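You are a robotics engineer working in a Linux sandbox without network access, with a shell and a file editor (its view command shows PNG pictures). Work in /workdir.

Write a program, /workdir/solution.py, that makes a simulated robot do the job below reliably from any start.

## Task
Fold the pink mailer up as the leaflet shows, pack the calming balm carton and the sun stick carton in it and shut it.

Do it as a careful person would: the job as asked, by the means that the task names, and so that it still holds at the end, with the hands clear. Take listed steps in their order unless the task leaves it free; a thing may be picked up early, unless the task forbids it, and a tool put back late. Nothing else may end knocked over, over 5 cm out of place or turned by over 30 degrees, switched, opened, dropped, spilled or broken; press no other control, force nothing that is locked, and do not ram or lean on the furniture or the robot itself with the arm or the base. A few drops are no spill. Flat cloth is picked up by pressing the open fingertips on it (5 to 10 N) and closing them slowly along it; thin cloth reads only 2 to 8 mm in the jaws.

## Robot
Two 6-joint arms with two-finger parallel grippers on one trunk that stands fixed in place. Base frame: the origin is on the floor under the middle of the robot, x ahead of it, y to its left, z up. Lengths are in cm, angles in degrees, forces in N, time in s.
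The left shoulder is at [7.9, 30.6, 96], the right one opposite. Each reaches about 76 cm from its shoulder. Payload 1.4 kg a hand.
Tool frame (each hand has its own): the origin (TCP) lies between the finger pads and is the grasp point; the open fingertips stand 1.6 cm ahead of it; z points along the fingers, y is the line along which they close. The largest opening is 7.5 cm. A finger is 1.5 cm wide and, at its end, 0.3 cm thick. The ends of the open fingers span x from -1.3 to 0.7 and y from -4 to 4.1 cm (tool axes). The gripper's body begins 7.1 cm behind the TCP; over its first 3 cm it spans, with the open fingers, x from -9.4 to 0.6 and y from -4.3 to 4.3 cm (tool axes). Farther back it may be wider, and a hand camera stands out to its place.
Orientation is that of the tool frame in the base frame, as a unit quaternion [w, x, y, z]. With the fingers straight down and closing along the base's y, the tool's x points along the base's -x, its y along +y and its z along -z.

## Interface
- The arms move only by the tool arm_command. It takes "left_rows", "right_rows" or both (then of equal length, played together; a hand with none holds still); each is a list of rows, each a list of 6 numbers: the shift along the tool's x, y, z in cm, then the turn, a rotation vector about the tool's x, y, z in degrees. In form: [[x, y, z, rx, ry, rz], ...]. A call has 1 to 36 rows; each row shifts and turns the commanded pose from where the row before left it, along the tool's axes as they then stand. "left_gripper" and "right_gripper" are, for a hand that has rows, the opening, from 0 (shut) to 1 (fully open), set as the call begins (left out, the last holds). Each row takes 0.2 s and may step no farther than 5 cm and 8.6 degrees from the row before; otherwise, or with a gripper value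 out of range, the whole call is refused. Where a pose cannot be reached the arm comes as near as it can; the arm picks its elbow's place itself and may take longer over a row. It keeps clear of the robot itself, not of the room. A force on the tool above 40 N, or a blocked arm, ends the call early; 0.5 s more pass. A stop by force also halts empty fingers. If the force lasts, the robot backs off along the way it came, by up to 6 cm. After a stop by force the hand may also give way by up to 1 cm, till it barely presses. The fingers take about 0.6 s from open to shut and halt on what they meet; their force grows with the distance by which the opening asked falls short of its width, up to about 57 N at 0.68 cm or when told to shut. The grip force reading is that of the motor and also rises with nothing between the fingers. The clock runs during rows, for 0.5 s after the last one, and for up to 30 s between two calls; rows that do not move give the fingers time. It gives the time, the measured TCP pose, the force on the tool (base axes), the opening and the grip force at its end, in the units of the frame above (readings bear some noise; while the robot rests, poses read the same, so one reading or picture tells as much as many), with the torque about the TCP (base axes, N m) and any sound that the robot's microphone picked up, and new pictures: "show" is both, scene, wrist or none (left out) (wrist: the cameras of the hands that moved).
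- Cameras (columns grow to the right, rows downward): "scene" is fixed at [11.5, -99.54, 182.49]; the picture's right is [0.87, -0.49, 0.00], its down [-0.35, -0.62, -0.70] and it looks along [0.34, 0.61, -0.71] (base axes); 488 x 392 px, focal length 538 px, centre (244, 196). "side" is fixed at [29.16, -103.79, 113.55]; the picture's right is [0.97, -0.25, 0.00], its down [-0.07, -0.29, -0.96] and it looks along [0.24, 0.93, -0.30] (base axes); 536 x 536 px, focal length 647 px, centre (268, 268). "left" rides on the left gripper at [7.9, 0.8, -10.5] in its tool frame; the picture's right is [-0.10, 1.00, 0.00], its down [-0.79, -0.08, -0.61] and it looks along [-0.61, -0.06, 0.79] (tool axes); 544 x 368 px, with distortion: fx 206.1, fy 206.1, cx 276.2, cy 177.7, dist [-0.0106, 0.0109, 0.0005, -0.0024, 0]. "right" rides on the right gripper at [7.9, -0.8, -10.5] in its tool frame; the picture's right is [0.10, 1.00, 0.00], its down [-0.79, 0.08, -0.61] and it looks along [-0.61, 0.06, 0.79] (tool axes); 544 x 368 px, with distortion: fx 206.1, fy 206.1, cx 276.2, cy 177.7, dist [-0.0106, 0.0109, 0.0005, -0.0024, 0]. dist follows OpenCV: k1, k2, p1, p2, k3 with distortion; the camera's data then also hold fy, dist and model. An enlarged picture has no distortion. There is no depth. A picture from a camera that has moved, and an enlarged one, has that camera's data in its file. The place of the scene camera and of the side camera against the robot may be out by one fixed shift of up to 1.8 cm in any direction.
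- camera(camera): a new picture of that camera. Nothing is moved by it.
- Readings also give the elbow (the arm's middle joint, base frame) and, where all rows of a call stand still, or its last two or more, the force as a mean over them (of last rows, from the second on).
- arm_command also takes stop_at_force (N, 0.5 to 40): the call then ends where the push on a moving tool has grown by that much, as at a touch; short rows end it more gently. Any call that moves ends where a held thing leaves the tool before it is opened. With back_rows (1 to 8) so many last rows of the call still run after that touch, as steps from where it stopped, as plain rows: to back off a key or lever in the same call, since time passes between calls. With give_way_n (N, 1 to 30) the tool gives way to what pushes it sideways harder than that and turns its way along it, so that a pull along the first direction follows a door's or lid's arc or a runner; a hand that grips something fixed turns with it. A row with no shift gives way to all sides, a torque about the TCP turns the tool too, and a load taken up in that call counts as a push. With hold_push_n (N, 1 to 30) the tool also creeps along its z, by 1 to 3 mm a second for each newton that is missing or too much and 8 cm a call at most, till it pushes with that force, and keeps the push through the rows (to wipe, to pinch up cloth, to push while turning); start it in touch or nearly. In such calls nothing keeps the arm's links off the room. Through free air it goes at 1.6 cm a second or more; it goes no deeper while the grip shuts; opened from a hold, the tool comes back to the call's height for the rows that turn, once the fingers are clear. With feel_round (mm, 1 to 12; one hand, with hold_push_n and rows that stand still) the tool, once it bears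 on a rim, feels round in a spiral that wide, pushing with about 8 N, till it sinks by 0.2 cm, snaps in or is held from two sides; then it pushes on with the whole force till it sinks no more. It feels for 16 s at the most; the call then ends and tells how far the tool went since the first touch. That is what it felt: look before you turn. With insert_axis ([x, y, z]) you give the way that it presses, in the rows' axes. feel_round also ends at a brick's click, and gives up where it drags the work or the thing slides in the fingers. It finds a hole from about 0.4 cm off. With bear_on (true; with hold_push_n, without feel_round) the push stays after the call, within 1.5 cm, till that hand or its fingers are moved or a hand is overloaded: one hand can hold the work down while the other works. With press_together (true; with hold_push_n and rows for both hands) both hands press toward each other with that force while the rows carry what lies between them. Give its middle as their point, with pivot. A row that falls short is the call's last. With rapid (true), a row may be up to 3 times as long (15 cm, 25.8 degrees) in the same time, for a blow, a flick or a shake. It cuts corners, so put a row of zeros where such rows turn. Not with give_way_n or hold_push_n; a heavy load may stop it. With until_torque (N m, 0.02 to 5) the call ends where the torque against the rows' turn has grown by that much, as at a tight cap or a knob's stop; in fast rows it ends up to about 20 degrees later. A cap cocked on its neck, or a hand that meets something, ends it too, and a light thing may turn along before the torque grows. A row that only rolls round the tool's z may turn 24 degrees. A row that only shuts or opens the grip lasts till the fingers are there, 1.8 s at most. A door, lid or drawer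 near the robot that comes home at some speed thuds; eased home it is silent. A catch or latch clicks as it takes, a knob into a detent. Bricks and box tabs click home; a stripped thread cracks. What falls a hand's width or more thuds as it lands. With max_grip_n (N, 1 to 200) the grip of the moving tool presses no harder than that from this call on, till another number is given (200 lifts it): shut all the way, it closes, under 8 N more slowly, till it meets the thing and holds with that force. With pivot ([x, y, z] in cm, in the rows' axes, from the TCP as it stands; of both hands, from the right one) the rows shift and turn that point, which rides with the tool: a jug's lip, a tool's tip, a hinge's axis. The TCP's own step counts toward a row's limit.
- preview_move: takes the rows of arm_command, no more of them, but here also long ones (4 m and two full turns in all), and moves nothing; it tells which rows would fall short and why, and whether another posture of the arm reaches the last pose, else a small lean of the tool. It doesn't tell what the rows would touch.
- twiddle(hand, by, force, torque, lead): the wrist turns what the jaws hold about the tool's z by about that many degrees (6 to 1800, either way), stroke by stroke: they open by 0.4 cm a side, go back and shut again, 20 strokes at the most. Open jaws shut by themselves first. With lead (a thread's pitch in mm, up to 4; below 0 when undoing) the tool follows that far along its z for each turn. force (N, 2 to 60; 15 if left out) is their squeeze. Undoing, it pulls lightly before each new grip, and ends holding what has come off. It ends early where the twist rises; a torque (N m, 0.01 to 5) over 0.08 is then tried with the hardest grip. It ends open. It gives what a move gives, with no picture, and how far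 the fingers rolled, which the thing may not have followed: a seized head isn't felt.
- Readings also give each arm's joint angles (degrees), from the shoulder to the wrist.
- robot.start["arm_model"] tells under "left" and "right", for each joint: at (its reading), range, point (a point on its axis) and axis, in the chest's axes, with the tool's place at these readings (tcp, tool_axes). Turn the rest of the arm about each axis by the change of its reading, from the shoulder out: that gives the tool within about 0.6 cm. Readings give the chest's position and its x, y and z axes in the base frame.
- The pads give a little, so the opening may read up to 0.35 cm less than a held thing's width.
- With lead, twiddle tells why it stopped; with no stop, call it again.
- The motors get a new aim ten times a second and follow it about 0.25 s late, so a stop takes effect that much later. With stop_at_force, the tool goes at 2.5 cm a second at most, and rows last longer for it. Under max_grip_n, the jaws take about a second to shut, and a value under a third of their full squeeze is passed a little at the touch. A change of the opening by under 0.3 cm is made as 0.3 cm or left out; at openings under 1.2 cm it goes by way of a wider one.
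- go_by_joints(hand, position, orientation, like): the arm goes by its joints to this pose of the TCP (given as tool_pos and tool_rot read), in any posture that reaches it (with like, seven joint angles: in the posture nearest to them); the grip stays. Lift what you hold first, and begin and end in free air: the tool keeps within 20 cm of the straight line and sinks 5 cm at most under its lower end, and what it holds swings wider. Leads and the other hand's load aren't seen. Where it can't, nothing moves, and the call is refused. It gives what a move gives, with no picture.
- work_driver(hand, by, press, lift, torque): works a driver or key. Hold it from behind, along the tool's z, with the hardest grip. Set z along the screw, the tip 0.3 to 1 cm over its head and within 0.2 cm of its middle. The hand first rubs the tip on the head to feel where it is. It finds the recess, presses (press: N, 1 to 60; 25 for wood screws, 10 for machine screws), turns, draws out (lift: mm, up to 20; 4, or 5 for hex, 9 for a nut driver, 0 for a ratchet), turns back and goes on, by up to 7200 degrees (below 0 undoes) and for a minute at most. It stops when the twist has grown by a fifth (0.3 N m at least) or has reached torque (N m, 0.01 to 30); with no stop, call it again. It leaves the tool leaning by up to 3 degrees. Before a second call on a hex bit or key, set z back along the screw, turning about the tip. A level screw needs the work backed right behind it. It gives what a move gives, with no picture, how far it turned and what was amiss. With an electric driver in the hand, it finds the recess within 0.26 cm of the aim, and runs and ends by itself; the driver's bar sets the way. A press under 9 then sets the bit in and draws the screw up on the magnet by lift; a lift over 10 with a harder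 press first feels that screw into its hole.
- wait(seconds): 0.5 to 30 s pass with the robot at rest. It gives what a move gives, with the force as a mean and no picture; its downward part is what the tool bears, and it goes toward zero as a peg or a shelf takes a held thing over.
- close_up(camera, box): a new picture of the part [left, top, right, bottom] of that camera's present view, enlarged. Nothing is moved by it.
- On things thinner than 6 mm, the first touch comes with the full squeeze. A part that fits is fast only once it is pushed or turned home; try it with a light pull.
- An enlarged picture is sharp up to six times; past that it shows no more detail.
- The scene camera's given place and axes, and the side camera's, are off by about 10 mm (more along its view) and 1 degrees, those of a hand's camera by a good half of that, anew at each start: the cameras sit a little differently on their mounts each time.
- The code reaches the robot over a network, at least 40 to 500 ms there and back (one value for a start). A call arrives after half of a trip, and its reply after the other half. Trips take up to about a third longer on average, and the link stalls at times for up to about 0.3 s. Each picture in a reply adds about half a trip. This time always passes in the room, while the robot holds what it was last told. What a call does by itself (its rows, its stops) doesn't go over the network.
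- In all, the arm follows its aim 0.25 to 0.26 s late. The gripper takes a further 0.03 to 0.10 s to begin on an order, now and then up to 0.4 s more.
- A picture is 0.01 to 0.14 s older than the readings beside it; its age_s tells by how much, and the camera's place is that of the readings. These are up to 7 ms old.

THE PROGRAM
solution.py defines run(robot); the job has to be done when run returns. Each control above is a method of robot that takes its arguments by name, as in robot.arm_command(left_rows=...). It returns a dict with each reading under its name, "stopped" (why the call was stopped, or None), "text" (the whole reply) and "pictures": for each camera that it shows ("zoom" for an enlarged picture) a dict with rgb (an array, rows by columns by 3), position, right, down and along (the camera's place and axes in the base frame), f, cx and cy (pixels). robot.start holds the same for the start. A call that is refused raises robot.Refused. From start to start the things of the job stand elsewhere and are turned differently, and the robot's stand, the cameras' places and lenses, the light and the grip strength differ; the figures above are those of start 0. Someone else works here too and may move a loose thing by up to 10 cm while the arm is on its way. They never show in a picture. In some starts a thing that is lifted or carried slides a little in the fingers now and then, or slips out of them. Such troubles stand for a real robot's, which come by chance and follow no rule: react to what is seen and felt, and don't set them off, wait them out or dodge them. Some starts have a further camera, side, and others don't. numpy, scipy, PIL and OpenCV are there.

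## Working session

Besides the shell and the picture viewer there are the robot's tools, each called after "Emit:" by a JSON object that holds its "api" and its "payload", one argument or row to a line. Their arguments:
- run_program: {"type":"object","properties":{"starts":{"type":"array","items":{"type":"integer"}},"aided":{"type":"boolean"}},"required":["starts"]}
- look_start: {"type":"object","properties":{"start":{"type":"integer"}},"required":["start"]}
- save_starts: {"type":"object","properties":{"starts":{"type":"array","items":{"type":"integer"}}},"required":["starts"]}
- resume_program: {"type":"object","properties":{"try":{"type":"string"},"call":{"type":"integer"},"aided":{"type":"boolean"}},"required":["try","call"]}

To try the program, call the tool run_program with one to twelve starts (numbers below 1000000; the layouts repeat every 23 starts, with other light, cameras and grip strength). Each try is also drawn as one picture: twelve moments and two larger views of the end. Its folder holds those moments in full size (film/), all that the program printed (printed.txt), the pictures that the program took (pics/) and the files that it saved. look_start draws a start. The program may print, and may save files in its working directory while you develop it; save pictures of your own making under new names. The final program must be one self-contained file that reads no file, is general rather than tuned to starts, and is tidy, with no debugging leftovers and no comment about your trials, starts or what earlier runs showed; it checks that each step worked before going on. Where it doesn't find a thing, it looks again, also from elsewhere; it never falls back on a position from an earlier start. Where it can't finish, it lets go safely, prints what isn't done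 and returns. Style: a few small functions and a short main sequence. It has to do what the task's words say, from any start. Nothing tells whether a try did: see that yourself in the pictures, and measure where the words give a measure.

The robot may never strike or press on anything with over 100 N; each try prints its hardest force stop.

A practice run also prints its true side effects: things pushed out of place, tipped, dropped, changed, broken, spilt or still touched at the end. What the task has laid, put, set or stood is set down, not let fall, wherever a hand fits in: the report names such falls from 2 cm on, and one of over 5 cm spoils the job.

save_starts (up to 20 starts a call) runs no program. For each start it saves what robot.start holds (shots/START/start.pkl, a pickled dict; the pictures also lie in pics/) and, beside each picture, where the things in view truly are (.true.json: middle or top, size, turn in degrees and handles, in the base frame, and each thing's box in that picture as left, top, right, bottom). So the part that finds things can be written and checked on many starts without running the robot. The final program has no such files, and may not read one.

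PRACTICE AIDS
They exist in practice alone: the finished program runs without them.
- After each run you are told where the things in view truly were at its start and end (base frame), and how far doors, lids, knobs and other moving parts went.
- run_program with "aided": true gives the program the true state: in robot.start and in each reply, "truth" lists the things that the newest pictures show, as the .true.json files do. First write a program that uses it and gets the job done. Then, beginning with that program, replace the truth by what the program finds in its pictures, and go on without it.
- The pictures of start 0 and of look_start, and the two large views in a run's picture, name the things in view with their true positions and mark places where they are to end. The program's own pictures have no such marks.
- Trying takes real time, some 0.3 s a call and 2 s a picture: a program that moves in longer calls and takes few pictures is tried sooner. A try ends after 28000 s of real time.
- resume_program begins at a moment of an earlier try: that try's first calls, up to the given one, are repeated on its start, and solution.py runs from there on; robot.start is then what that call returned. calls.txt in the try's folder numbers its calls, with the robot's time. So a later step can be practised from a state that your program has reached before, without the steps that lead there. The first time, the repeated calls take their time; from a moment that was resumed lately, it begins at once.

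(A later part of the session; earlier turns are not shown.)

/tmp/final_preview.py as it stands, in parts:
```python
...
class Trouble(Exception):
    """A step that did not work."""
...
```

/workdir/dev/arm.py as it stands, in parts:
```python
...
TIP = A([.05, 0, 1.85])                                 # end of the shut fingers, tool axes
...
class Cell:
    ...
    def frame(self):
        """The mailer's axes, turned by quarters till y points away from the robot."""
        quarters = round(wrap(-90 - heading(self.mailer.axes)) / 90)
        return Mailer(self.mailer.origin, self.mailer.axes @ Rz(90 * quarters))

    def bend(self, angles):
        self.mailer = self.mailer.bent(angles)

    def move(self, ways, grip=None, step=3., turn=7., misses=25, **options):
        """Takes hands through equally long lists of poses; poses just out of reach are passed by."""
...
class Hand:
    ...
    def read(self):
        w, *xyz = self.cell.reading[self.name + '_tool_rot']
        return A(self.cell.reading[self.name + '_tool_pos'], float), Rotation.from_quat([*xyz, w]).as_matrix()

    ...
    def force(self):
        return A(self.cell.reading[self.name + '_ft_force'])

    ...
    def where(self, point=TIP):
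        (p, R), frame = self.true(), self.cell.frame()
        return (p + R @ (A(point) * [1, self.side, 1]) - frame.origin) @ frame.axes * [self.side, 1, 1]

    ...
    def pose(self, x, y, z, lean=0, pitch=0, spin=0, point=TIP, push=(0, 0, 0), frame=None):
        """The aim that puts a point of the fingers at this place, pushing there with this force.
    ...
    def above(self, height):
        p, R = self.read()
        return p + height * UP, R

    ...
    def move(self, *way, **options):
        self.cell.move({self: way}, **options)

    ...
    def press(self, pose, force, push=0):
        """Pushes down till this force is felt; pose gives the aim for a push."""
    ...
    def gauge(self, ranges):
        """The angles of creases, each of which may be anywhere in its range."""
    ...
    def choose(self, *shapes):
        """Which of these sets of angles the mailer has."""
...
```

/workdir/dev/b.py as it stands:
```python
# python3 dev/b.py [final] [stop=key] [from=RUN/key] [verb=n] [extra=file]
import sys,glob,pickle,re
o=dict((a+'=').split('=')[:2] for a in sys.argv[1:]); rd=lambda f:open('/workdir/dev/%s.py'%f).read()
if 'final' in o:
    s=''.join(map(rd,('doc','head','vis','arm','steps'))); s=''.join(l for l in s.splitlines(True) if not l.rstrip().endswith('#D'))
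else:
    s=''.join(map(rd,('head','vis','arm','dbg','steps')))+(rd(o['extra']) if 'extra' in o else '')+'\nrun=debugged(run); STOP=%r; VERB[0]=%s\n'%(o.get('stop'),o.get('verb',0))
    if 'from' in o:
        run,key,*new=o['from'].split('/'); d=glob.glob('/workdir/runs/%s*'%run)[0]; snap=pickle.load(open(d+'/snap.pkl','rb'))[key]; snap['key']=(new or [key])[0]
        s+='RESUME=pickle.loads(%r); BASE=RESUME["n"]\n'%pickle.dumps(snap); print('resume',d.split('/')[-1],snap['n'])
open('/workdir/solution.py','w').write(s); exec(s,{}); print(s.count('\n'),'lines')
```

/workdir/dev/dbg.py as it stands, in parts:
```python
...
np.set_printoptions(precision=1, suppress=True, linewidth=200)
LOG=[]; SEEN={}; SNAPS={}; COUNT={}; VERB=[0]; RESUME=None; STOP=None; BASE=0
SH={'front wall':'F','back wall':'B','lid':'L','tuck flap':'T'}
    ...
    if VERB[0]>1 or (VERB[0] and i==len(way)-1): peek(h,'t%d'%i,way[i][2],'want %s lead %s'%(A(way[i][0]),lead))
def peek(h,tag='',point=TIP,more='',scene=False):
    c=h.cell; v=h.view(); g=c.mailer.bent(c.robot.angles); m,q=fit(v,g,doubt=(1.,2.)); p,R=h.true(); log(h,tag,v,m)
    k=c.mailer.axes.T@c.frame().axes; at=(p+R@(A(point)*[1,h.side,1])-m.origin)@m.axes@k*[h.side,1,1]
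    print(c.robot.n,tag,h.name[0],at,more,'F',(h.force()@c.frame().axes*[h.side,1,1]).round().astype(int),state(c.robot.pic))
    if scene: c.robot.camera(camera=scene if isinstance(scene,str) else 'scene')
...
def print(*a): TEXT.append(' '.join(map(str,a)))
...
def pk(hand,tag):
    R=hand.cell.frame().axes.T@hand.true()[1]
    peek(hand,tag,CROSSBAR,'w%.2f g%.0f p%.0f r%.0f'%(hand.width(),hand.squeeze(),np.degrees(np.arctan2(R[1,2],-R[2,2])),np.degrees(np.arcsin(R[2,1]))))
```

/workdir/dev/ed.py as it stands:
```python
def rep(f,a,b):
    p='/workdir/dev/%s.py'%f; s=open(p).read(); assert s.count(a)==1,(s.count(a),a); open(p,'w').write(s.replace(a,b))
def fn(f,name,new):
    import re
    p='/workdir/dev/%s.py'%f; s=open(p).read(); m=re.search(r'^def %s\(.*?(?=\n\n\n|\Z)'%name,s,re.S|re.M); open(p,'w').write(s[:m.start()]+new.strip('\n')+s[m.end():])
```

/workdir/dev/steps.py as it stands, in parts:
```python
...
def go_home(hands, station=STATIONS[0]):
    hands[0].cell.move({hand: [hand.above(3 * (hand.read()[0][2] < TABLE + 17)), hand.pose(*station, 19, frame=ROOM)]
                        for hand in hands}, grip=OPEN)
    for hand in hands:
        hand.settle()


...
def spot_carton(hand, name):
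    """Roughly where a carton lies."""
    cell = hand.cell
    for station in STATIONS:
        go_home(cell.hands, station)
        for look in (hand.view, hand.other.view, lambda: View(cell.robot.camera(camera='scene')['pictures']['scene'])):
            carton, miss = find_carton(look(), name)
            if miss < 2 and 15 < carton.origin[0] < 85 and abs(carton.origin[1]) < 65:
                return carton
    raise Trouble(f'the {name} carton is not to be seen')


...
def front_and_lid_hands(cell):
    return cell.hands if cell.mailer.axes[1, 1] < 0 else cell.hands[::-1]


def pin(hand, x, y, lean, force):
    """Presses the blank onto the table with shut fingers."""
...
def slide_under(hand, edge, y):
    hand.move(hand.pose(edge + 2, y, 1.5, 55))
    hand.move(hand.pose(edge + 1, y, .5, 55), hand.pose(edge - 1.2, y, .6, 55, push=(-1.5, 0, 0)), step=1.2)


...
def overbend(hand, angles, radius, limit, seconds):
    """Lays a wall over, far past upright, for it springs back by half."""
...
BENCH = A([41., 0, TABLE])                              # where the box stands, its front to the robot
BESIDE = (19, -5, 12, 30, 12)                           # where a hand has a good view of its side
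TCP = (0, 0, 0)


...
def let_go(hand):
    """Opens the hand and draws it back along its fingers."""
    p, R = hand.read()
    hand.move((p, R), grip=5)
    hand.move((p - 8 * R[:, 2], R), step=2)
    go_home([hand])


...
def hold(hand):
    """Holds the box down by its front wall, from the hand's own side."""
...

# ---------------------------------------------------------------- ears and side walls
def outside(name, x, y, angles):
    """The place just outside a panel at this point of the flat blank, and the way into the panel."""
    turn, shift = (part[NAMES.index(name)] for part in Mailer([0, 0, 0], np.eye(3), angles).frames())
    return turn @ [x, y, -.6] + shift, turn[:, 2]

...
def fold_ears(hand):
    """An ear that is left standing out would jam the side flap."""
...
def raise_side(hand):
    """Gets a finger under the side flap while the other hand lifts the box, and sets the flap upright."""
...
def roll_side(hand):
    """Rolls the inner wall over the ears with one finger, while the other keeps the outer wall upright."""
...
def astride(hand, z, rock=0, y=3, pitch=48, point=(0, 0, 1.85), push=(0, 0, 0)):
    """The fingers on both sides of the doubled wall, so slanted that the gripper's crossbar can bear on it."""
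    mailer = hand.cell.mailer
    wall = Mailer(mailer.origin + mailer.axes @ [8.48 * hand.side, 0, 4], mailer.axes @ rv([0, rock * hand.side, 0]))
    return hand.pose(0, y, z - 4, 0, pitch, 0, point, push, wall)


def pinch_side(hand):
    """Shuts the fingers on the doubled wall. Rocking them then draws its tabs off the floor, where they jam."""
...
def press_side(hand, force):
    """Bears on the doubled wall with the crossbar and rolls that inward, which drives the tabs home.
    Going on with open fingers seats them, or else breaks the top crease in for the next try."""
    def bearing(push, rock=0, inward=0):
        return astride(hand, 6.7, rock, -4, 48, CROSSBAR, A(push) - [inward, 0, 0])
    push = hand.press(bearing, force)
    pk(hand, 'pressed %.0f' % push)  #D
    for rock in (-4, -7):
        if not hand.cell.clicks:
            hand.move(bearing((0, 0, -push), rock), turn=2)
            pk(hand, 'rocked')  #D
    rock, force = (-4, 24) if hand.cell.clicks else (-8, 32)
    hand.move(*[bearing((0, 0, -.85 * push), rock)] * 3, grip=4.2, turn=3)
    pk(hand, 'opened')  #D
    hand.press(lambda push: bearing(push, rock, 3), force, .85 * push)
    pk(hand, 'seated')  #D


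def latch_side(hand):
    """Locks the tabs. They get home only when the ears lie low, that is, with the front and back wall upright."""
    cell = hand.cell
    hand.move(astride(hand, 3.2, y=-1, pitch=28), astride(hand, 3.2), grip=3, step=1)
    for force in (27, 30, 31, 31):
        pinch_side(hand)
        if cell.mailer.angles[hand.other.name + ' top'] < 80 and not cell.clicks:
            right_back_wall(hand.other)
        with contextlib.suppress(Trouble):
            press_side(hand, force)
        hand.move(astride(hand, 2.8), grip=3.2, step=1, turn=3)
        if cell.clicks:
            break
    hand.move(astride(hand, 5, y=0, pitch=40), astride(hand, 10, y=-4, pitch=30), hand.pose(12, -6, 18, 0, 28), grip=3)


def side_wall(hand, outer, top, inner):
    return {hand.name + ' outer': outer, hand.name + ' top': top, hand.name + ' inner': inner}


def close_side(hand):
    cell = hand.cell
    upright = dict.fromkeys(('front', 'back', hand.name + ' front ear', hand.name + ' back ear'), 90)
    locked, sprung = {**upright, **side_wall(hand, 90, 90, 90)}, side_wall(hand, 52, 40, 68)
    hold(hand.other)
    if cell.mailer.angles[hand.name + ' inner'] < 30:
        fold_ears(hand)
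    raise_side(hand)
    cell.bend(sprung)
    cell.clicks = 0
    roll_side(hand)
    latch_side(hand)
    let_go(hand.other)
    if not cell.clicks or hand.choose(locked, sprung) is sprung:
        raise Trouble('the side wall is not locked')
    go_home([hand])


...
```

View /workdir/m0.png

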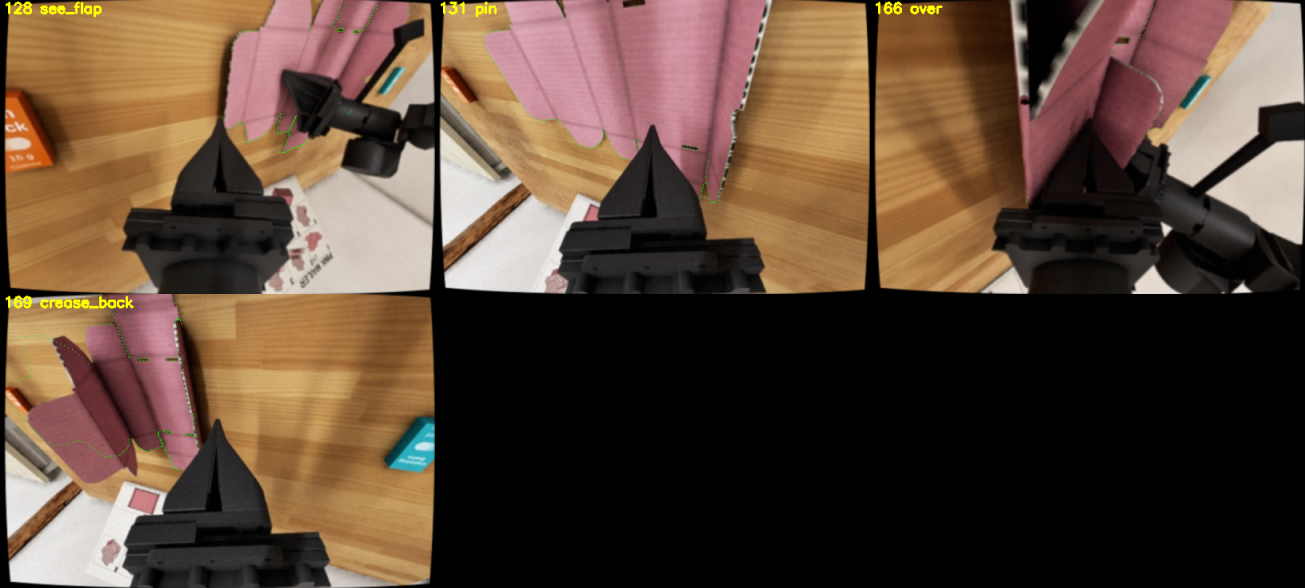

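```bash
cd /workdir; python3 dev/b.py from=110_start84/crease_back.1 stop=face_robot.1 verb=2 extra=x0; grep -h -e ' over .*B=' runs/110_*/log.txt runs/099_*/log.txt | sed 's/  */ /g' | cut -c1-120
```

```text
resume 110_start84 129
1469 lines
176 over l [ 0.8 -2.5 2.2] 10 F [ 9 -1 17] # F=72 B=161 L=-59 rG=-6 lBE=-77 rBE=-77
165 over r [ 0.2 -2.6 1.8] 10 F [16 -1 26] # M40.4,5.7 y178 t0 F=72 B=160 L=-60 T=20 lG=-2 lBE=-76 rBE=-76
170 over r [ 0.2 -2.8 2.2] 10 F [11 -3 18] # B=161 L=-60 lG=-7 lBE=-78 rBE=-78
144 over r [-0.2 -2.6 1.4] 10 F [ 4 -2 17] # B=160 L=-59 T=14 lG=-6 lBE=-76 rBE=-76
167 over l [ 1.7 -2.6 2.2] 8 F [20 -4 26] # M39.8,-5.8 y4 t0 F=72 B=145 L=-37 lBE=-24 rBE=-24
212 over l [ 0.6 -2.4 1. ] 10 F [12 -3 24] # B=160 L=-60 rG=-7 lBE=-76 rBE=-76
166 over r [ 0.1 -1.9 1.9] 10 F [-4 1 9] # M40.5,4.9 y-180 t0 B=67 L=142 T=-110 lG=-14 rG=-14
167 over l [-0.2 -2.7 1.9] 10 F [ 7 -4 16] # B=159 L=-58 T=23 rG=-7 lBE=-72 rBE=-72
182 over l [ 2.1 -2.5 2.2] 8 F [19 -3 25] # M40.5,-5.7 y5 t0 B=160 L=-60 T=20 rG=-3 lBE=-76 rBE=-76
160 over r [ 0.7 -2.8 1.9] 10 F [ 4 0 16] # B=160 L=-56 T=22 lG=-6 lBE=-76 rBE=-76
189 over l [-0.1 -2.4 1.3] 10 F [10 -2 14] # B=160 L=-59 rG=-6 lBE=-75 rBE=-75
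215 over r [ 1.9 -2.1 1.3] 10 F [17 -2 22] # M39.8,5.0 y-179 t0 F=73 B=160 L=-61 lG=-4 lBE=-77 rBE=-77
185 over l [ 1. -2.7 1.5] 10 F [12 -6 20] # M41.3,-5.5 y-3 t0 B=161 L=-59 rG=-8 lBE=-77 rBE=-77
164 over r [ 1.7 -2.3 1.2] 10 F [17 -3 25] # M40.0,4.9 y-178 t0 B=161 L=-60 T=23 lG=-5 lBE=-78 rBE=-78
160 over r [-0.2 -2.8 1.7] 10 F [12 -3 22] # B=162 L=-62 T=22 lG=-8 lBE=-79 rBE=-79
162 over l [ 1.2 -3.1 2.1] 10 F [15 -3 20] # B=161 L=-60 rG=-4 lBE=-77 rBE=-77
176 over l [ 1.7 -2.3 1.4] 9 F [18 -1 26] # M39.7,-5.3 y-2 t0 B=161 L=-61 T=23 rG=-7 lBE=-78 rBE=-78
186 over r [ 2.2 -2.8 2. ] 7 F [20 -1 25] # M41.0,3.9 y178 t0 B=141 L=-27 lG=-4 lBE=-13 rBE=-13
237 over r [ 2.7 -1.9 2.2] 8 F [19 -2 29] # M41.0,4.2 y177 t0 B=161 L=-58 lG=-7 lBE=-77 rBE=-77
152 over r [ 0.2 -2.5 1.4] 10 F [13 -4 20] # B=161 L=-60 T=22 lG=-4 lBE=-78 rBE=-78
157 over r [ 1.7 -3.1 1.6] 10 F [16 -2 23] # M40.4,5.3 y180 t0 B=161 L=-62 lG=-3 lBE=-78 rBE=-78
143 over r [ 0.4 -2.7 1.5] 10 F [12 -2 21] # B=161 L=-61 T=21 lG=-7 lBE=-79 rBE=-79
```

```bash
cd /workdir
cat > dev/x8.py <<'E'
MAXFAIL=1
def crease_back(cell):
    helper, hand = front_and_lid_hands(cell)
    pin(helper, 1.8, 1.5, 22, 22)
    peek(hand,'start',scene=True)
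    slide_under(hand, 28.55, -1)
    peek(hand,'slid',scene=True)
    for x, z in ((24, 1.4), (19.5, 2.2), (17, 6), (14, 7)):
        hand.move(hand.pose(x, -2.5, z, 55, 8), step=1.5); peek(hand,'x%s'%x,scene=True)
    for x, z in ((11, 5.6), (9, 4.4)):
        hand.move(hand.pose(x, -2.5, z, 55, 8, push=(-2, 0, 1.5)), step=1.5); peek(hand,'x%s'%x,scene=True)
    raise Halt
E
python3 dev/b.py from=110_start84/crease_back.1 stop=face_robot.1 verb=2 extra=x8
```

```text
resume 110_start84 129
1480 lines
```

Emit:
{"api": "resume_program", "payload": {
  "try": "110_start84",
  "call": 129,
  "aided": true
}}

```text
start 84: the program ran to its end; ended at 222 s after 31 calls; force stops 0; side effects: care box is still touched; care box lid is still touched; picture: runs/111_start84/film.png
truly, at the start (base frame, cm): pink mailer middle [35.7, 7.8, 74.1], turned -95.0 degrees; calming balm carton middle [44.4, 42.8, 74.9], turned -148.0 degrees; pink mailer inside top [36.1, 7.8, 74.3], turned -95.0 degrees; sun stick carton middle [66.2, -12.6, 74.9], turned 64.0 degrees; pink mailer left outer wall middle [36.7, 19.8, 74.1], turned to -0.0 degrees (shut 90.0, open 0.0); pink mailer left wall top middle [37.0, 23.3, 74.1], turned to 0.0 degrees (shut 90.0, open 0.0); pink mailer left front ear middle [28.0, 19.5, 74.1], turned to -0.0 degrees (shut 90.0, open 0.0); pink mailer left inner wall middle [37.3, 26.7, 74.1], turned to 0.0 degrees (shut 90.0, open 0.0); pink mailer left back ear middle [45.2, 18.1, 74.1], turned to 0.0 degrees (shut 90.0, open 0.0); pink mailer front wall middle [27.0, 8.5, 74.1], turned to 0.0 degrees (shut 90.0, open 0.0); pink mailer back wall middle [44.5, 7.1, 74.1], turned to -0.0 degrees (shut 90.0, open 0.0); pink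 mailer left lid wing middle [53.9, 16.4, 74.1], turned to 0.0 degrees (shut 90.0, open 0.0); pink mailer lid middle [53.1, 6.4, 74.1], turned to -0.0 degrees (shut 90.0, open 0.0); pink mailer right front ear middle [26.2, -2.4, 74.1], turned to -0.0 degrees (shut 90.0, open 0.0); pink mailer right outer wall middle [34.7, -4.1, 74.1], turned to -0.0 degrees (shut 90.0, open 0.0); pink mailer right back ear middle [43.4, -3.8, 74.1], turned to 0.0 degrees (shut 90.0, open 0.0)
truly, at the end (base frame, cm): pink mailer middle [40.4, 4.5, 74.1], turned -178.0 degrees; calming balm carton middle [44.1, 46.9, 74.9], turned -90.0 degrees; pink mailer inside top [40.4, 4.1, 74.3], turned -178.0 degrees; sun stick carton middle [43.5, -46.6, 74.9], turned 86.0 degrees; pink mailer lid middle [40.6, -4.1, 79.8], turned to 115.3 degrees (shut 90.0, open 0.0); pink mailer front wall middle [40.2, 11.2, 77.1], turned to 69.9 degrees (shut 90.0, open 0.0); pink mailer back wall middle [40.6, -4.2, 74.7], turned to 10.6 degrees (shut 90.0, open 0.0); pink mailer right lid wing middle [30.6, -4.3, 79.8], turned to 0.1 degrees (shut 90.0, open 0.0); pink mailer tuck flap middle [40.5, 1.3, 86.0], turned to 14.6 degrees (shut 90.0, open 0.0); pink mailer left front ear middle [51.2, 11.5, 77.0], turned to 0.1 degrees (shut 90.0, open 0.0); pink mailer right back ear middle [29.6, -4.4, 74.7], turned to 0.0 degrees (shut 90.0, open 0.0); pink mailer left outer wall middle [52.4, 4.9, 74.1], turned to 0.0 degrees (shut 90.0, open 0.0); pink mailer left lid wing middle [50.6, -3.8, 79.8], turned to 0.1 degrees (shut 90.0, open 0.0); pink mailer right front ear middle [29.2, 10.9, 77.0], turned to 0.0 degrees (shut 90.0, open 0.0); pink mailer right outer wall middle [28.4, 4.2, 74.2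], turned to 0.0 degrees (shut 90.0, open 0.0); pink mailer left back ear middle [51.6, -3.8, 74.7], turned to 0.1 degrees (shut 90.0, open 0.0)
truly, parts that move: pink mailer left outer wall turns from 90 (shut) to 0 (open) degrees: -0 at the start, -0 to -0 on the way, 0 at the end; pink mailer left wall top turns from 90 (shut) to 0 (open) degrees: 0 at the start, 0 to 0 on the way, 0 at the end; pink mailer left front ear turns from 90 (shut) to 0 (open) degrees: -0 at the start, -0 to 0.1 on the way, 0.1 at the end; pink mailer left inner wall turns from 90 (shut) to 0 (open) degrees: 0 at the start, 0 to 0 on the way, -0 at the end; pink mailer left back ear turns from 90 (shut) to 0 (open) degrees: 0 at the start, 0 to 0.1 on the way, 0.1 at the end; pink mailer front wall turns from 90 (shut) to 0 (open) degrees: 0 at the start, 0 to 128.3 on the way, 69.9 at the end; pink mailer back wall turns from 90 (shut) to 0 (open) degrees: -0 at the start, -0 to 15.1 on the way, 10.6 at the end; pink mailer left lid wing turns from 90 (shut) to 0 (open) degrees: 0 at the start, 0 to 0.1 on the way, 0.1 at the end
== crease_back.1 129 t197
131 pin l q0.88 d1.0,0  
   press 18 22
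137 start r [34.3 -0.6  9.9]  F [-1 -1  0] 
141 slid r [26.9 -0.7  0.6]  F [ 1 -3  1] 
144 x24 r [24.8 -1.9  1.5]  F [2 1 0] # B=4 L=5 T=25
147 x19.5 r [20.3 -2.   2.1]  F [ 7 -1  1] # B=7 L=11 T=41
150 x17 r [18.2 -2.1  5.8]  F [7 2 2] # B=5 L=39 T=17
153 x14 r [14.6 -2.   6.8]  F [ 2 -1  0] # B=12 L=54 T=14
156 x11 r [11.1 -1.6  6.2]  F [ 5 -1  1] # B=14 L=84
159 x9 r [ 9.1 -1.7  5.5]  F [3 0 1] # B=11 L=115
```

```bash
cd /workdir; cat > dev/x8.py <<'E'
MAXFAIL=1
def crease_back(cell):
    helper, hand = front_and_lid_hands(cell)
    pin(helper, 1.8, 1.5, 22, 22)
    slide_under(hand, 28.55, -1)
    for x, z in ((24, 1.4), (19, 2.2), (19, 6), (18, 9.5), (15, 13), (11.5, 15), (15, 9), (14.5, 1), (10.5,1)):
        hand.move(hand.pose(x, -2.5, z, 55, 8), step=1.5); peek(hand,'x%s'%x,scene=True)
    overbend(hand, (25, 45, 68, 84, 100, 112, 123, 133, 143, 150, 156, 160), 5.45, 31, 12)
    raise Halt
E
python3 dev/b.py from=110_start84/crease_back.1 stop=face_robot.1 verb=2 extra=x8
```

```text
resume 110_start84 129
1477 lines
```

Emit:
{"api": "resume_program", "payload": {
  "try": "110_start84",
  "call": 129,
  "aided": true
}}

```text
start 84: the program ran to its end; ended at 267 s after 70 calls; force stops 0; side effects: care box is still touched; picture: runs/112_start84/film.png
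truly, at the start (base frame, cm): pink mailer middle [35.7, 7.8, 74.1], turned -95.0 degrees; calming balm carton middle [44.4, 42.8, 74.9], turned -148.0 degrees; pink mailer inside top [36.1, 7.8, 74.3], turned -95.0 degrees; sun stick carton middle [66.2, -12.6, 74.9], turned 64.0 degrees; pink mailer left outer wall middle [36.7, 19.8, 74.1], turned to -0.0 degrees (shut 90.0, open 0.0); pink mailer left wall top middle [37.0, 23.3, 74.1], turned to 0.0 degrees (shut 90.0, open 0.0); pink mailer left front ear middle [28.0, 19.5, 74.1], turned to -0.0 degrees (shut 90.0, open 0.0); pink mailer left inner wall middle [37.3, 26.7, 74.1], turned to 0.0 degrees (shut 90.0, open 0.0); pink mailer left back ear middle [45.2, 18.1, 74.1], turned to 0.0 degrees (shut 90.0, open 0.0); pink mailer front wall middle [27.0, 8.5, 74.1], turned to 0.0 degrees (shut 90.0, open 0.0); pink mailer back wall middle [44.5, 7.1, 74.1], turned to -0.0 degrees (shut 90.0, open 0.0); pink mailer left lid wing middle [53.9, 16.4, 74.1], turned to 0.0 degrees (shut 90.0, open 0.0); pink mailer lid middle [53.1, 6.4, 74.1], turned to -0.0 degrees (shut 90.0, open 0.0); pink mailer right front ear middle [26.2, -2.4, 74.1], turned to -0.0 degrees (shut 90.0, open 0.0); pink mailer right outer wall middle [34.7, -4.1, 74.1], turned to -0.0 degrees (shut 90.0, open 0.0); pink mailer right back ear middle [43.4, -3.8, 74.1], turned to 0.0 degrees (shut 90.0, open 0.0)
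truly, at the end (base frame, cm): pink mailer middle [40.5, 4.6, 74.1], turned -177.0 degrees; calming balm carton middle [44.1, 46.9, 74.9], turned -90.0 degrees; pink mailer inside top [40.6, 4.2, 74.3], turned -177.0 degrees; sun stick carton middle [43.5, -46.6, 74.9], turned 86.0 degrees; pink mailer front wall middle [40.2, 11.4, 77.1], turned to 69.8 degrees (shut 90.0, open 0.0); pink mailer back wall middle [40.8, -0.8, 77.3], turned to 92.8 degrees (shut 90.0, open 0.0); pink mailer left front ear middle [51.2, 11.8, 77.0], turned to 0.1 degrees (shut 90.0, open 0.0); pink mailer left outer wall middle [52.5, 5.2, 74.1], turned to 0.0 degrees (shut 90.0, open 0.0); pink mailer lid middle [40.9, -3.5, 85.2], turned to -33.6 degrees (shut 90.0, open 0.0); pink mailer right front ear middle [29.3, 10.8, 77.0], turned to 0.0 degrees (shut 90.0, open 0.0); pink mailer right back ear middle [30.6, -3.1, 77.2], turned to -45.3 degrees (shut 90.0, open 0.0); pink mailer right lid wing middle [30.9, -4.0, 85.2], turned to 0.1 degrees (shut 90.0, open 0.0); pink mailer left back ear middle [51.1, -2.2, 77.2], turned to -45.3 degrees (shut 90.0, open 0.0); pink mailer right outer wall middle [28.6, 4.1, 74.2], turned to 0.0 degrees (shut 90.0, open 0.0); pink mailer left wall top middle [56.0, 5.4, 74.2], turned to 0.0 degrees (shut 90.0, open 0.0); pink mailer tuck flap middle [41.1, -7.1, 92.6], turned to 14.6 degrees (shut 90.0, open 0.0)
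truly, parts that move: pink mailer left outer wall turns from 90 (shut) to 0 (open) degrees: -0 at the start, -0 to -0 on the way, 0 at the end; pink mailer left wall top turns from 90 (shut) to 0 (open) degrees: 0 at the start, 0 to 0 on the way, 0 at the end; pink mailer left front ear turns from 90 (shut) to 0 (open) degrees: -0 at the start, -0 to 0.1 on the way, 0.1 at the end; pink mailer left inner wall turns from 90 (shut) to 0 (open) degrees: 0 at the start, 0 to 0 on the way, -0 at the end; pink mailer left back ear turns from 90 (shut) to 0 (open) degrees: 0 at the start, -78.9 to 0.1 on the way, -45.3 at the end; pink mailer front wall turns from 90 (shut) to 0 (open) degrees: 0 at the start, 0 to 69.9 on the way, 69.8 at the end; pink mailer back wall turns from 90 (shut) to 0 (open) degrees: -0 at the start, -0 to 161.5 on the way, 92.8 at the end; pink mailer left lid wing turns from 90 (shut) to 0 (open) degrees: 0 at the start, -8.7 to 0.1 on the way, -8.1 at the end
== crease_back.1 129 t197
131 pin l q0.88 d1.0,0  
   press 19 22
140 x24 r [24.9 -2.   1.4]  F [ 3  3 -2] # B=4 L=5 T=25
143 x19 r [20.4 -2.   2.1]  F [10 -2  2] # B=6 L=12 T=41
146 x19 r [19.5 -2.1  5.5]  F [ 2  2 -2] # B=18 T=28
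149 x18 r [18.2 -2.3  8.6]  F [ 1  2 -2] # B=29 T=20
152 x15 r [15.5 -2.4 11.9]  F [ 2 -1 -2] # B=44
155 x11.5 r [12.2 -2.3 14.2]  F [0 0 0] # B=60 L=11
158 x15 r [15.1 -2.2  9.1]  F [0 0 1] # B=44 L=5
161 x14.5 r [13.6 -2.5  1.7]  F [1 0 1] # M40.5,4.6 y-177 t0 B=35 L=3
164 x10.5 r [10.7 -2.3  1.3]  F [ 1 -1  1] # B=44
167 t0 r [10.8 -2.6  2.1] want [10.7 -2.5  2.2] lead [0.  0.1 0.1] F [ 0 -1 -1] # B=46
169 t1 r [ 9.6 -2.5  4. ] want [ 9.7 -2.5  3.8] lead [0.1 0.2 0.1] F [ 1  0 -2] # B=52 L=5
172 t2 r [ 8.2 -2.4  5. ] want [ 8.  -2.5  5.1] lead [-0.3  0.4  0.4] F [ 3 -2 -2] # B=62 L=1
174 t3 r [ 6.4 -1.8  5.2] want [ 6.5 -2.5  5.5] lead [-0.3  0.5  0.5] F [ 3 -1 -1] # B=81
176 t4 r [ 5.1 -2.7  5.1] want [ 5.  -2.5  5.6] lead [-0.3  0.6  0.4] F [ 3 -1  1] # B=99
180 t5 r [ 3.8 -2.4  4.9] want [ 3.9 -2.5  5.3] lead [ 0.3  0.1 -0.3] F [2 0 0] # B=113
182 t6 r [ 3.3 -2.3  4.5] want [ 2.9 -2.5  4.9] lead [ 0.2  0.  -0.5] F [ 3 -1  2] # B=119 L=-2
185 t7 r [ 2.5 -2.4  3.9] want [ 2.2 -2.5  4.3] lead [-0.1 -0.  -1. ] F [ 5 -1  7] # B=130 L=-13
189 t8 r [ 1.5 -2.6  2.7] want [ 1.5 -2.5  3.7] lead [-0.6  0.1 -2.1] F [11 -2 13] # B=142 L=-32 lG=-7 lBE=-14 rBE=-14
192 t9 r [ 1.4 -2.3  2.9] want [ 1.1 -2.5  3.1] lead [-0.8  0.3 -2.9] F [13 -1 20] # B=151 L=-47 lBE=-41 rBE=-41
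194 t10 r [ 0.9 -2.3  1.6] want [ 0.8 -2.5  2.6] lead [-0.7  0.4 -2.9] F [12 -1 20] # B=161 L=-61 T=15 lG=-9 lBE=-76 rBE=-76
196 t11 r [ 0.9 -2.8  1.8] want [ 0.6 -2.5  2.3] lead [-0.7  0.5 -3.2] F [14 -1 24] # lBE=-79 rBE=-79
198 over r [ 0.9 -2.9  1.8] 12 F [14 -1 24]
```

```bash
cd /workdir; cp dev/steps.py dev/steps_110.py; cat dev/ed.py; python3 - <<'E'
exec(open('dev/ed.py').read())
f='steps'
import inspect
print(inspect.signature(rep))
E
```

```text
def rep(f,a,b):
    p='/workdir/dev/%s.py'%f; s=open(p).read(); assert s.count(a)==1,(s.count(a),a); open(p,'w').write(s.replace(a,b))
def fn(f,name,new):
    import re
    p='/workdir/dev/%s.py'%f; s=open(p).read(); m=re.search(r'^def %s\(.*?(?=\n\n\n|\Z)'%name,s,re.S|re.M); open(p,'w').write(s[:m.start()]+new.strip('\n')+s[m.end():])
(f, a, b)
```

```bash
cd /workdir; python3 - <<'E'
exec(open('dev/ed.py').read())
f='steps'
rep(f,"""    hand.move(hand.pose(edge + 2, y, 1.5, 55))
""","""    hand.move(hand.pose(edge + 2, y, 1.5, 55), grip=0)
""")
fn(f,'crease_back','''
def crease_back(cell):
    """Lifts the lid on a widening arc, which keeps it straight, and then reaches under the back wall itself."""
    helper, hand = front_and_lid_hands(cell)
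    pin(helper, 1.8, 1.5, 22, 22)
    slide_under(hand, 28.55, -1)
    way = (24, 1.4), (19, 2.2), (19, 6), (18, 9.5), (15, 13), (11.5, 15), (15, 9), (14, 2), (10.7, 2)
    hand.move(*[hand.pose(x, -2.5, z, 55, 8) for x, z in way], step=1.5)
    overbend(hand, (45, 68, 84, 100, 112, 123, 133, 143, 150, 156, 160), 5.45, 31, 12)
    cell.move({helper: [helper.above(1), helper.pose(2.5, 1, 10, 22), helper.pose(16, -7, 16, 15)],
               hand: [hand.aim, hand.pose(24, -4, 6, 50), hand.pose(30, -8, 16, 15)]}, step=2)
    cell.bend({'back': 85, 'lid': -25, 'left back ear': -30, 'right back ear': -30})
    angles = helper.gauge({'back': (0, 105), 'lid': (-50, 20), 'tuck': (-10, 50),
                           'left back ear': (-60, 10), 'right back ear': (-60, 10)})
    if angles['back'] < 86:
        raise Trouble('the back wall does not stay up')
''')
rep(f,"""    hand.press(lambda push: bearing(push, rock, 3), force, .85 * push)
    pk(hand, 'seated')  #D
""","""    hand.press(lambda push: bearing(push, rock, 3), force, .85 * push)
    pk(hand, 'seated')  #D
    hand.move(bearing((0, 0, 0), rock), step=1)
""")
rep(f,"""    hand.move(astride(hand, 5, y=0, pitch=40), astride(hand, 10, y=-4, pitch=30), hand.pose(12, -6, 18, 0, 28), grip=3)
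""","""    hand.move(astride(hand, 5, y=0, pitch=40), astride(hand, 10, y=-4, pitch=30), hand.pose(*OVER_SIDE), grip=3)
""")
rep(f,"""BESIDE = (19, -5, 12, 30, 12)                           # where a hand has a good view of its side
""","""BESIDE = (19, -5, 12, 30, 12)                           # where a hand has a good view of its side
OVER_SIDE = (12, -6, 18, 0, 28)                         # and of its side wall's inner face
""")
fn(f,'close_side','''
def is_locked(hand):
    """Whether the hand's side wall stands doubled, or has sprung out again."""
    upright = dict.fromkeys(('front', 'back', hand.name + ' front ear', hand.name + ' back ear'), 90)
    locked = {**upright, **side_wall(hand, 90, 90, 90)}
    hand.move(hand.pose(*OVER_SIDE), grip=3)
    return hand.choose(locked, side_wall(hand, *SPRUNG)) is locked


def close_side(hand):
    cell = hand.cell
    rolled = cell.mailer.angles[hand.name + ' inner'] > 30
    if not (rolled and is_locked(hand)):
        hold(hand.other)
        if not rolled:
            fold_ears(hand)
        raise_side(hand)
        cell.bend(side_wall(hand, *SPRUNG))
        roll_side(hand)
        latch_side(hand)
        let_go(hand.other)
        if not is_locked(hand):
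            raise Trouble('the side wall is not locked')
    go_home([hand])
''')
rep(f,"""    cell = hand.cell
    hand.move(astride(hand, 3.2, y=-1, pitch=28), astride(hand, 3.2), grip=3, step=1)
""","""    cell = hand.cell
    cell.clicks = 0
    hand.move(astride(hand, 3.2, y=-1, pitch=28), astride(hand, 3.2), grip=3, step=1)
""")
rep(f,"""# ---------------------------------------------------------------- ears and side walls
""","""# ---------------------------------------------------------------- ears and side walls
SPRUNG = (52, 40, 68)                                   # how a rolled side wall stands while it is not locked


""")
rep('dbg',"""def peek(h,tag='',point=TIP,more='',scene=False):
""","""def peek(h,tag='',point=TIP,more='',scene=False):
    if QUIET[0]: return print(h.cell.robot.n,tag,h.name[0],h.where(point),more,'F',(h.force()@h.cell.frame().axes*[h.side,1,1]).round().astype(int))
""")
rep('dbg',"VERB=[0];","VERB=[0]; QUIET=[0];")
E
echo 'QUIET[0]=1; MAXFAIL=4' > dev/xq.py; grep -n "choose" runs/110_*/log.txt | cut -c1-80
```

```text
runs/110_start79/log.txt:73:   choose [374.1 337.8]
runs/110_start79/log.txt:104:   choose [323.6 286.2]
runs/110_start81/log.txt:68:   choose [384.9 351.6]
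runs/110_start81/log.txt:105:   choose [341.2 305.5]
runs/110_start81/log.txt:106:366 choose l q0.78 d1.1,1  # M40.5,-0.2 y-90 t0 
runs/110_start82/log.txt:58:   choose [377.4 335.3]
runs/110_start82/log.txt:103:   choose [310.5 285.2]
runs/110_start82/log.txt:104:338 choose l q0.67 d1.4,1  # M41.2,-0.8 y-92 t0 
runs/110_start83/log.txt:69:   choose [403.3 363.5]
runs/110_start83/log.txt:98:   choose [327.4 283.7]
runs/110_start83/log.txt:99:384 choose l q0.88 d2.0,3  
runs/110_start85/log.txt:70:   choose [363.3 328.3]
runs/110_start85/log.txt:71:270 choose r q0.82 d1.8,3  # M41.2,0.4 y-87 t0 
runs/110_start85/log.txt:101:   choose [340.6 300.1]
runs/110_start85/log.txt:102:348 choose l q0.90 d1.9,3  # M41.4,-0.8 y-88 t0 
runs/110_start86/log.txt:73:   choose [356.2 322.4]
runs/110_start86/log.txt:104:   choose [291.1 261.8]
runs/110_start87/log.txt:67:   choose [368.5 334. ]
runs/110_start87/log.txt:68:264 choose r q0.82 d1.6,2  # M40.6,0.6 y-89 t0 
runs/110_start87/log.txt:102:   choose [301.7 269.2]
runs/110_start87/log.txt:103:351 choose l q0.93 d1.9,3  
runs/110_start88/log.txt:70:   choose [363.7 329.8]
runs/110_start88/log.txt:104:   choose [371.5 329.1]
runs/110_start88/log.txt:105:387 choose l q0.91 d2.5,4  
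```

```bash
cd /workdir; grep -h "choose \[" runs/*/log.txt | tr -d '[]' | awk '{d=$2-$3; printf "%.0f ", d}'; echo; cat > dev/x9.py <<'E'
MAXFAIL=2; QUIET[0]=1
_latch=latch_side; N=[0]
def latch_side(hand):
    N[0]+=1
    if N[0]>1: return _latch(hand)
    hand.move(astride(hand, 3.2, y=-1, pitch=28), astride(hand, 3.2), grip=3, step=1)
    pinch_side(hand)
    hand.move(astride(hand, 2.8), grip=3.2, step=1, turn=3)
    hand.move(astride(hand, 5, y=0, pitch=40), astride(hand, 10, y=-4, pitch=30), hand.pose(*OVER_SIDE), grip=3)
E
python3 dev/b.py from=110_start80/roll_side.1 stop=close_side.2 verb=1 extra=x9
```

```text
-6 8 32 36 21 52 17 68 14 8 39 53 48 24 33 14 37 38 43 40 35 38 34 36 37 25 38 38 41 30 34 33 40 29 36 21 33 25 38 38 36 36 34 33 28 22 47 38 39 40 41 29 34 36 43 32 34 30 29 33 40 31 32 38 40 31 36 37 33 36 42 25 40 44 35 40 34 29 34 32 34 42 
resume 110_start80 220
1488 lines
```

Emit:
{"api": "resume_program", "payload": {
  "try": "110_start80",
  "call": 220,
  "aided": true
}}

```text
start 80: the program ran to its end; ended at 608 s after 142 calls; force stops 0; side effects: none; picture: runs/113_start80/film.png
truly, at the start (base frame, cm): pink mailer middle [45.9, -5.5, 74.1], turned -165.0 degrees; calming balm carton middle [54.1, 27.4, 74.9], turned -15.0 degrees; pink mailer inside top [46.0, -5.9, 74.3], turned -165.0 degrees; sun stick carton middle [30.7, -30.5, 74.9], turned 38.0 degrees; pink mailer right wall top middle [30.9, -9.5, 74.1], turned to 0.0 degrees (shut 90.0, open 0.0); pink mailer right inner wall middle [27.6, -10.4, 74.1], turned to 0.0 degrees (shut 90.0, open 0.0); pink mailer right outer wall middle [34.3, -8.6, 74.1], turned to -0.0 degrees (shut 90.0, open 0.0); pink mailer right back ear middle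 [37.5, -16.7, 74.1], turned to 0.0 degrees (shut 90.0, open 0.0); pink mailer right front ear middle [33.0, 0.0, 74.1], turned to -0.0 degrees (shut 90.0, open 0.0); pink mailer right lid wing middle [40.8, -25.0, 74.1], turned to 0.0 degrees (shut 90.0, open 0.0); pink mailer back wall middle [48.2, -14.0, 74.1], turned to -0.0 degrees (shut 90.0, open 0.0); pink mailer front wall middle [43.6, 3.0, 74.1], turned to 0.0 degrees (shut 90.0, open 0.0); pink mailer lid middle [50.5, -22.3, 74.1], turned to -0.0 degrees (shut 90.0, open 0.0); pink mailer tuck flap middle [52.6, -30.3, 74.1], turned to -0.0 degrees (shut 90.0, open 0.0); pink mailer left back ear middle [58.8, -11.0, 74.1], turned to 0.0 degrees (shut 90.0, open 0.0); pink mailer left outer wall middle [57.5, -2.3, 74.1], turned to -0.0 degrees (shut 90.0, open 0.0)
truly, at the end (base frame, cm): pink mailer middle [43.0, -0.6, 74.1], turned -89.0 degrees; calming balm carton middle [44.1, 46.5, 74.9], turned -92.0 degrees; pink mailer inside top [43.4, -0.6, 74.3], turned -89.0 degrees; sun stick carton middle [44.2, -46.6, 74.9], turned 91.0 degrees; pink mailer left front ear middle [37.2, 10.3, 77.2], turned to 1.5 degrees (shut 90.0, open 0.0); pink mailer left inner wall middle [42.8, 18.3, 74.3], turned to 1.0 degrees (shut 90.0, open 0.0); pink mailer right wall top middle [43.1, -9.2, 80.5], turned to 80.3 degrees (shut 90.0, open 0.0); pink mailer right front ear middle [39.8, -9.2, 77.2], turned to 89.5 degrees (shut 90.0, open 0.0); pink mailer left wall top middle [42.8, 14.9, 74.2], turned to 0.9 degrees (shut 90.0, open 0.0); pink mailer right outer wall middle [43.1, -9.5, 77.3], turned to 89.6 degrees (shut 90.0, open 0.0); pink mailer right lid wing middle [51.4, -10.6, 85.2], turned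 to 0.1 degrees (shut 90.0, open 0.0); pink mailer right inner wall middle [43.1, -8.8, 77.5], turned to 99.0 degrees (shut 90.0, open 0.0); pink mailer left lid wing middle [51.2, 9.5, 85.2], turned to -1.2 degrees (shut 90.0, open 0.0); pink mailer left outer wall middle [42.8, 11.4, 74.2], turned to 0.0 degrees (shut 90.0, open 0.0); pink mailer right back ear middle [46.2, -9.1, 77.1], turned to 89.5 degrees (shut 90.0, open 0.0); pink mailer left back ear middle [48.6, 10.4, 77.2], turned to -2.8 degrees (shut 90.0, open 0.0)
truly, parts that move: pink mailer right wall top turns from 90 (shut) to 0 (open) degrees: 0 at the start, -4.2 to 80.3 on the way, 80.3 at the end; pink mailer right inner wall turns from 90 (shut) to 0 (open) degrees: 0 at the start, 0 to 123.7 on the way, 99 at the end; pink mailer right outer wall turns from 90 (shut) to 0 (open) degrees: -0 at the start, -0 to 90.8 on the way, 89.6 at the end; pink mailer right back ear turns from 90 (shut) to 0 (open) degrees: 0 at the start, -76.3 to 172 on the way, 89.5 at the end; pink mailer right front ear turns from 90 (shut) to 0 (open) degrees: -0 at the start, -0.1 to 168.8 on the way, 89.5 at the end; pink mailer right lid wing turns from 90 (shut) to 0 (open) degrees: 0 at the start, 0 to 0.1 on the way, 0.1 at the end; pink mailer back wall turns from 90 (shut) to 0 (open) degrees: -0 at the start, -0 to 160.4 on the way, 91.2 at the end; pink mailer front wall turns from 90 (shut) to 0 (open) degrees: 0 at the start, 0 to 134.2 on the way, 88.2 at the end
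46  t=379 F=74 B=84 L=-32 T=20 rFE=89 rBE=88 rO=52 rW=40 rI=66 
256 find_mailer l q0.74 d2.1,1 F~90 lBE~-57 
   choose [329.4 380.7]
258 choose r q0.63 d1.0,1 F~90 lBE~-57 
== hold.1 258 t394
260 hold l q0.79 d1.3,0 lBE~-57 
   gauge F 73(74) L -27(-32)
266 held l [ 3.2 -5.7  4. ]  F [1 0 9]
== raise_side.1 266 t411
== roll_side.1+ 267 t416
== latch_side.1+ 278 t428
282 pinched r [ 6.3 -2.6 10.9] w3.45 g8 p54 r6 F [ 0 -3  5]
  !! 283 pinch_side stopped in row 2 (right hand): the held thing left the tool; the commanded pose is now the measured  []
285 pinched r [ 8.2 -3.9  9.1] w0.84 g39 p49 r-0 F [-2  0  0]
  !! 287 ease_pinch stopped in row 7 (right hand): the held thing left the tool; the commanded pose is now the measured  []
288 eased r [ 8.2 -3.9  8.1] w0.99 g4 p49 r0 F [-1  1  1]
  !! 294 right_back_wall stopped in row 1 (right hand): the held thing left the tool; the commanded pose is now the measured  []
   press 12 26
300 pressed 12 r [ 8.4 -4.2  7.5] w0.99 g4 p48 r-1 F [ 5 -8 26]
301 rocked r [ 8.3 -4.2  7.5] w1.11 g11 p48 r-4 F [  8 -13  29]
302 rocked r [ 8.1 -4.1  7.5] w1.17 g14 p47 r-6 F [  7 -11  28]
303 opened r [ 6.9 -4.1  7.5] w4.17 g0 p49 r-5 F [-2 -6 16]
   press 19 31
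305 seated r [ 6.9 -4.2  6.9] w4.23 g3 p49 r-8 F [  0 -12  31]
310 pinched r [ 8.5 -4.3  8.3] w0.90 g11 p48 r-1 F [-1  0 -2]
312 eased r [ 8.5 -4.   8.2] w0.93 g4 p48 r-0 F [ 0 -2  3]
   press 12 29
324 pressed 12 r [ 8.4 -4.2  7.6] w0.96 g7 p49 r-2 F [  6 -13  29]
325 rocked r [ 8.  -4.   7.5] w0.93 g54 p48 r-4 F [  5 -12  27]
326 rocked r [ 7.9 -4.   7.5] w1.14 g9 p48 r-6 F [  5 -11  27]
327 opened r [ 6.8 -3.9  7.5] w4.23 g0 p49 r-5 F [-4 -5 15]
   press 19 32
329 seated r [ 6.8 -4.1  6.9] w4.26 g2 p49 r-7 F [  0 -13  32]
334 pinched r [ 8.6 -4.2  8.3] w0.84 g33 p47 r-0 F [ 0  1 -3]
336 eased r [ 8.5 -4.   8.1] w0.96 g2 p49 r-0 F [ 1 -3  4]
  !! 342 right_back_wall stopped in row 1 (right hand): the held thing left the tool; the commanded pose is now the measured  []
   press 14 29
349 pressed 14 r [ 8.4 -4.3  7.3] w0.99 g4 p48 r-2 F [  4 -10  29]
350 rocked r [ 8.3 -4.3  7.1] w1.11 g10 p47 r-5 F [  8 -12  29]
  ~ 351 heard: click, click
351 rocked r [ 8.1 -4.2  7.1] w1.20 g15 p47 r-7 F [  6 -11  29]
352 opened r [ 6.9 -4.1  7.5] w4.17 g0 p50 r-4 F [-3 -9 22]
   press 13 23
353 seated r [ 6.8 -4.1  7.5] w4.20 g0 p50 r-3 F [-2 -8 23]
   choose [362.6 327. ]
361 choose r q0.75 d1.3,2 rW~90 lBE~-12 # M43.0,-0.6 y-89 t0 F=88 B=91 rO=90 rW=80 rI=99
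== close_side.2 362 t608
```

```bash
cd /workdir; python3 - <<'E'
exec(open('dev/ed.py').read())
f='steps'
rep(f,"""    pk(hand, 'pressed %.0f' % push)  #D
    for rock in (-4, -7):
        if not hand.cell.clicks:
            hand.move(bearing((0, 0, -push), rock), turn=2)
            pk(hand, 'rocked')  #D
    rock, force = (-4, 24) if hand.cell.clicks else (-8, 32)
""","""    pk(hand, 'pressed %.0f' % push)  #D
    rock, force = (-4, 26) if hand.cell.clicks else (-8, 32)
    for angle in (-4, -7):
        if not hand.cell.clicks:
            hand.move(bearing((0, 0, -push), angle), turn=2)
            pk(hand, 'rocked')  #D
""")
E
python3 dev/b.py extra=xq; grep -n "def press_side" -A22 dev/steps.py
```

```text
1479 lines
453:def press_side(hand, force):
454-    """Bears on the doubled wall with the crossbar and rolls that inward, which drives the tabs home.
455-    Going on with open fingers seats them, or else breaks the top crease in for the next try."""
456-    def bearing(push, rock=0, inward=0):
457-        return astride(hand, 6.7, rock, -4, 48, CROSSBAR, A(push) - [inward, 0, 0])
458-    push = hand.press(bearing, force)
459-    pk(hand, 'pressed %.0f' % push)  #D
460-    rock, force = (-4, 26) if hand.cell.clicks else (-8, 32)
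461-    for angle in (-4, -7):
462-        if not hand.cell.clicks:
463-            hand.move(bearing((0, 0, -push), angle), turn=2)
464-            pk(hand, 'rocked')  #D
465-    hand.move(*[bearing((0, 0, -.85 * push), rock)] * 3, grip=4.2, turn=3)
466-    pk(hand, 'opened')  #D
467-    hand.press(lambda push: bearing(push, rock, 3), force, .85 * push)
468-    pk(hand, 'seated')  #D
469-    hand.move(bearing((0, 0, 0), rock), step=1)
470-
471-
472-def latch_side(hand):
473-    """Locks the tabs. They get home only when the ears lie low, that is, with the front and back wall upright."""
474-    cell = hand.cell
475-    cell.clicks = 0
```

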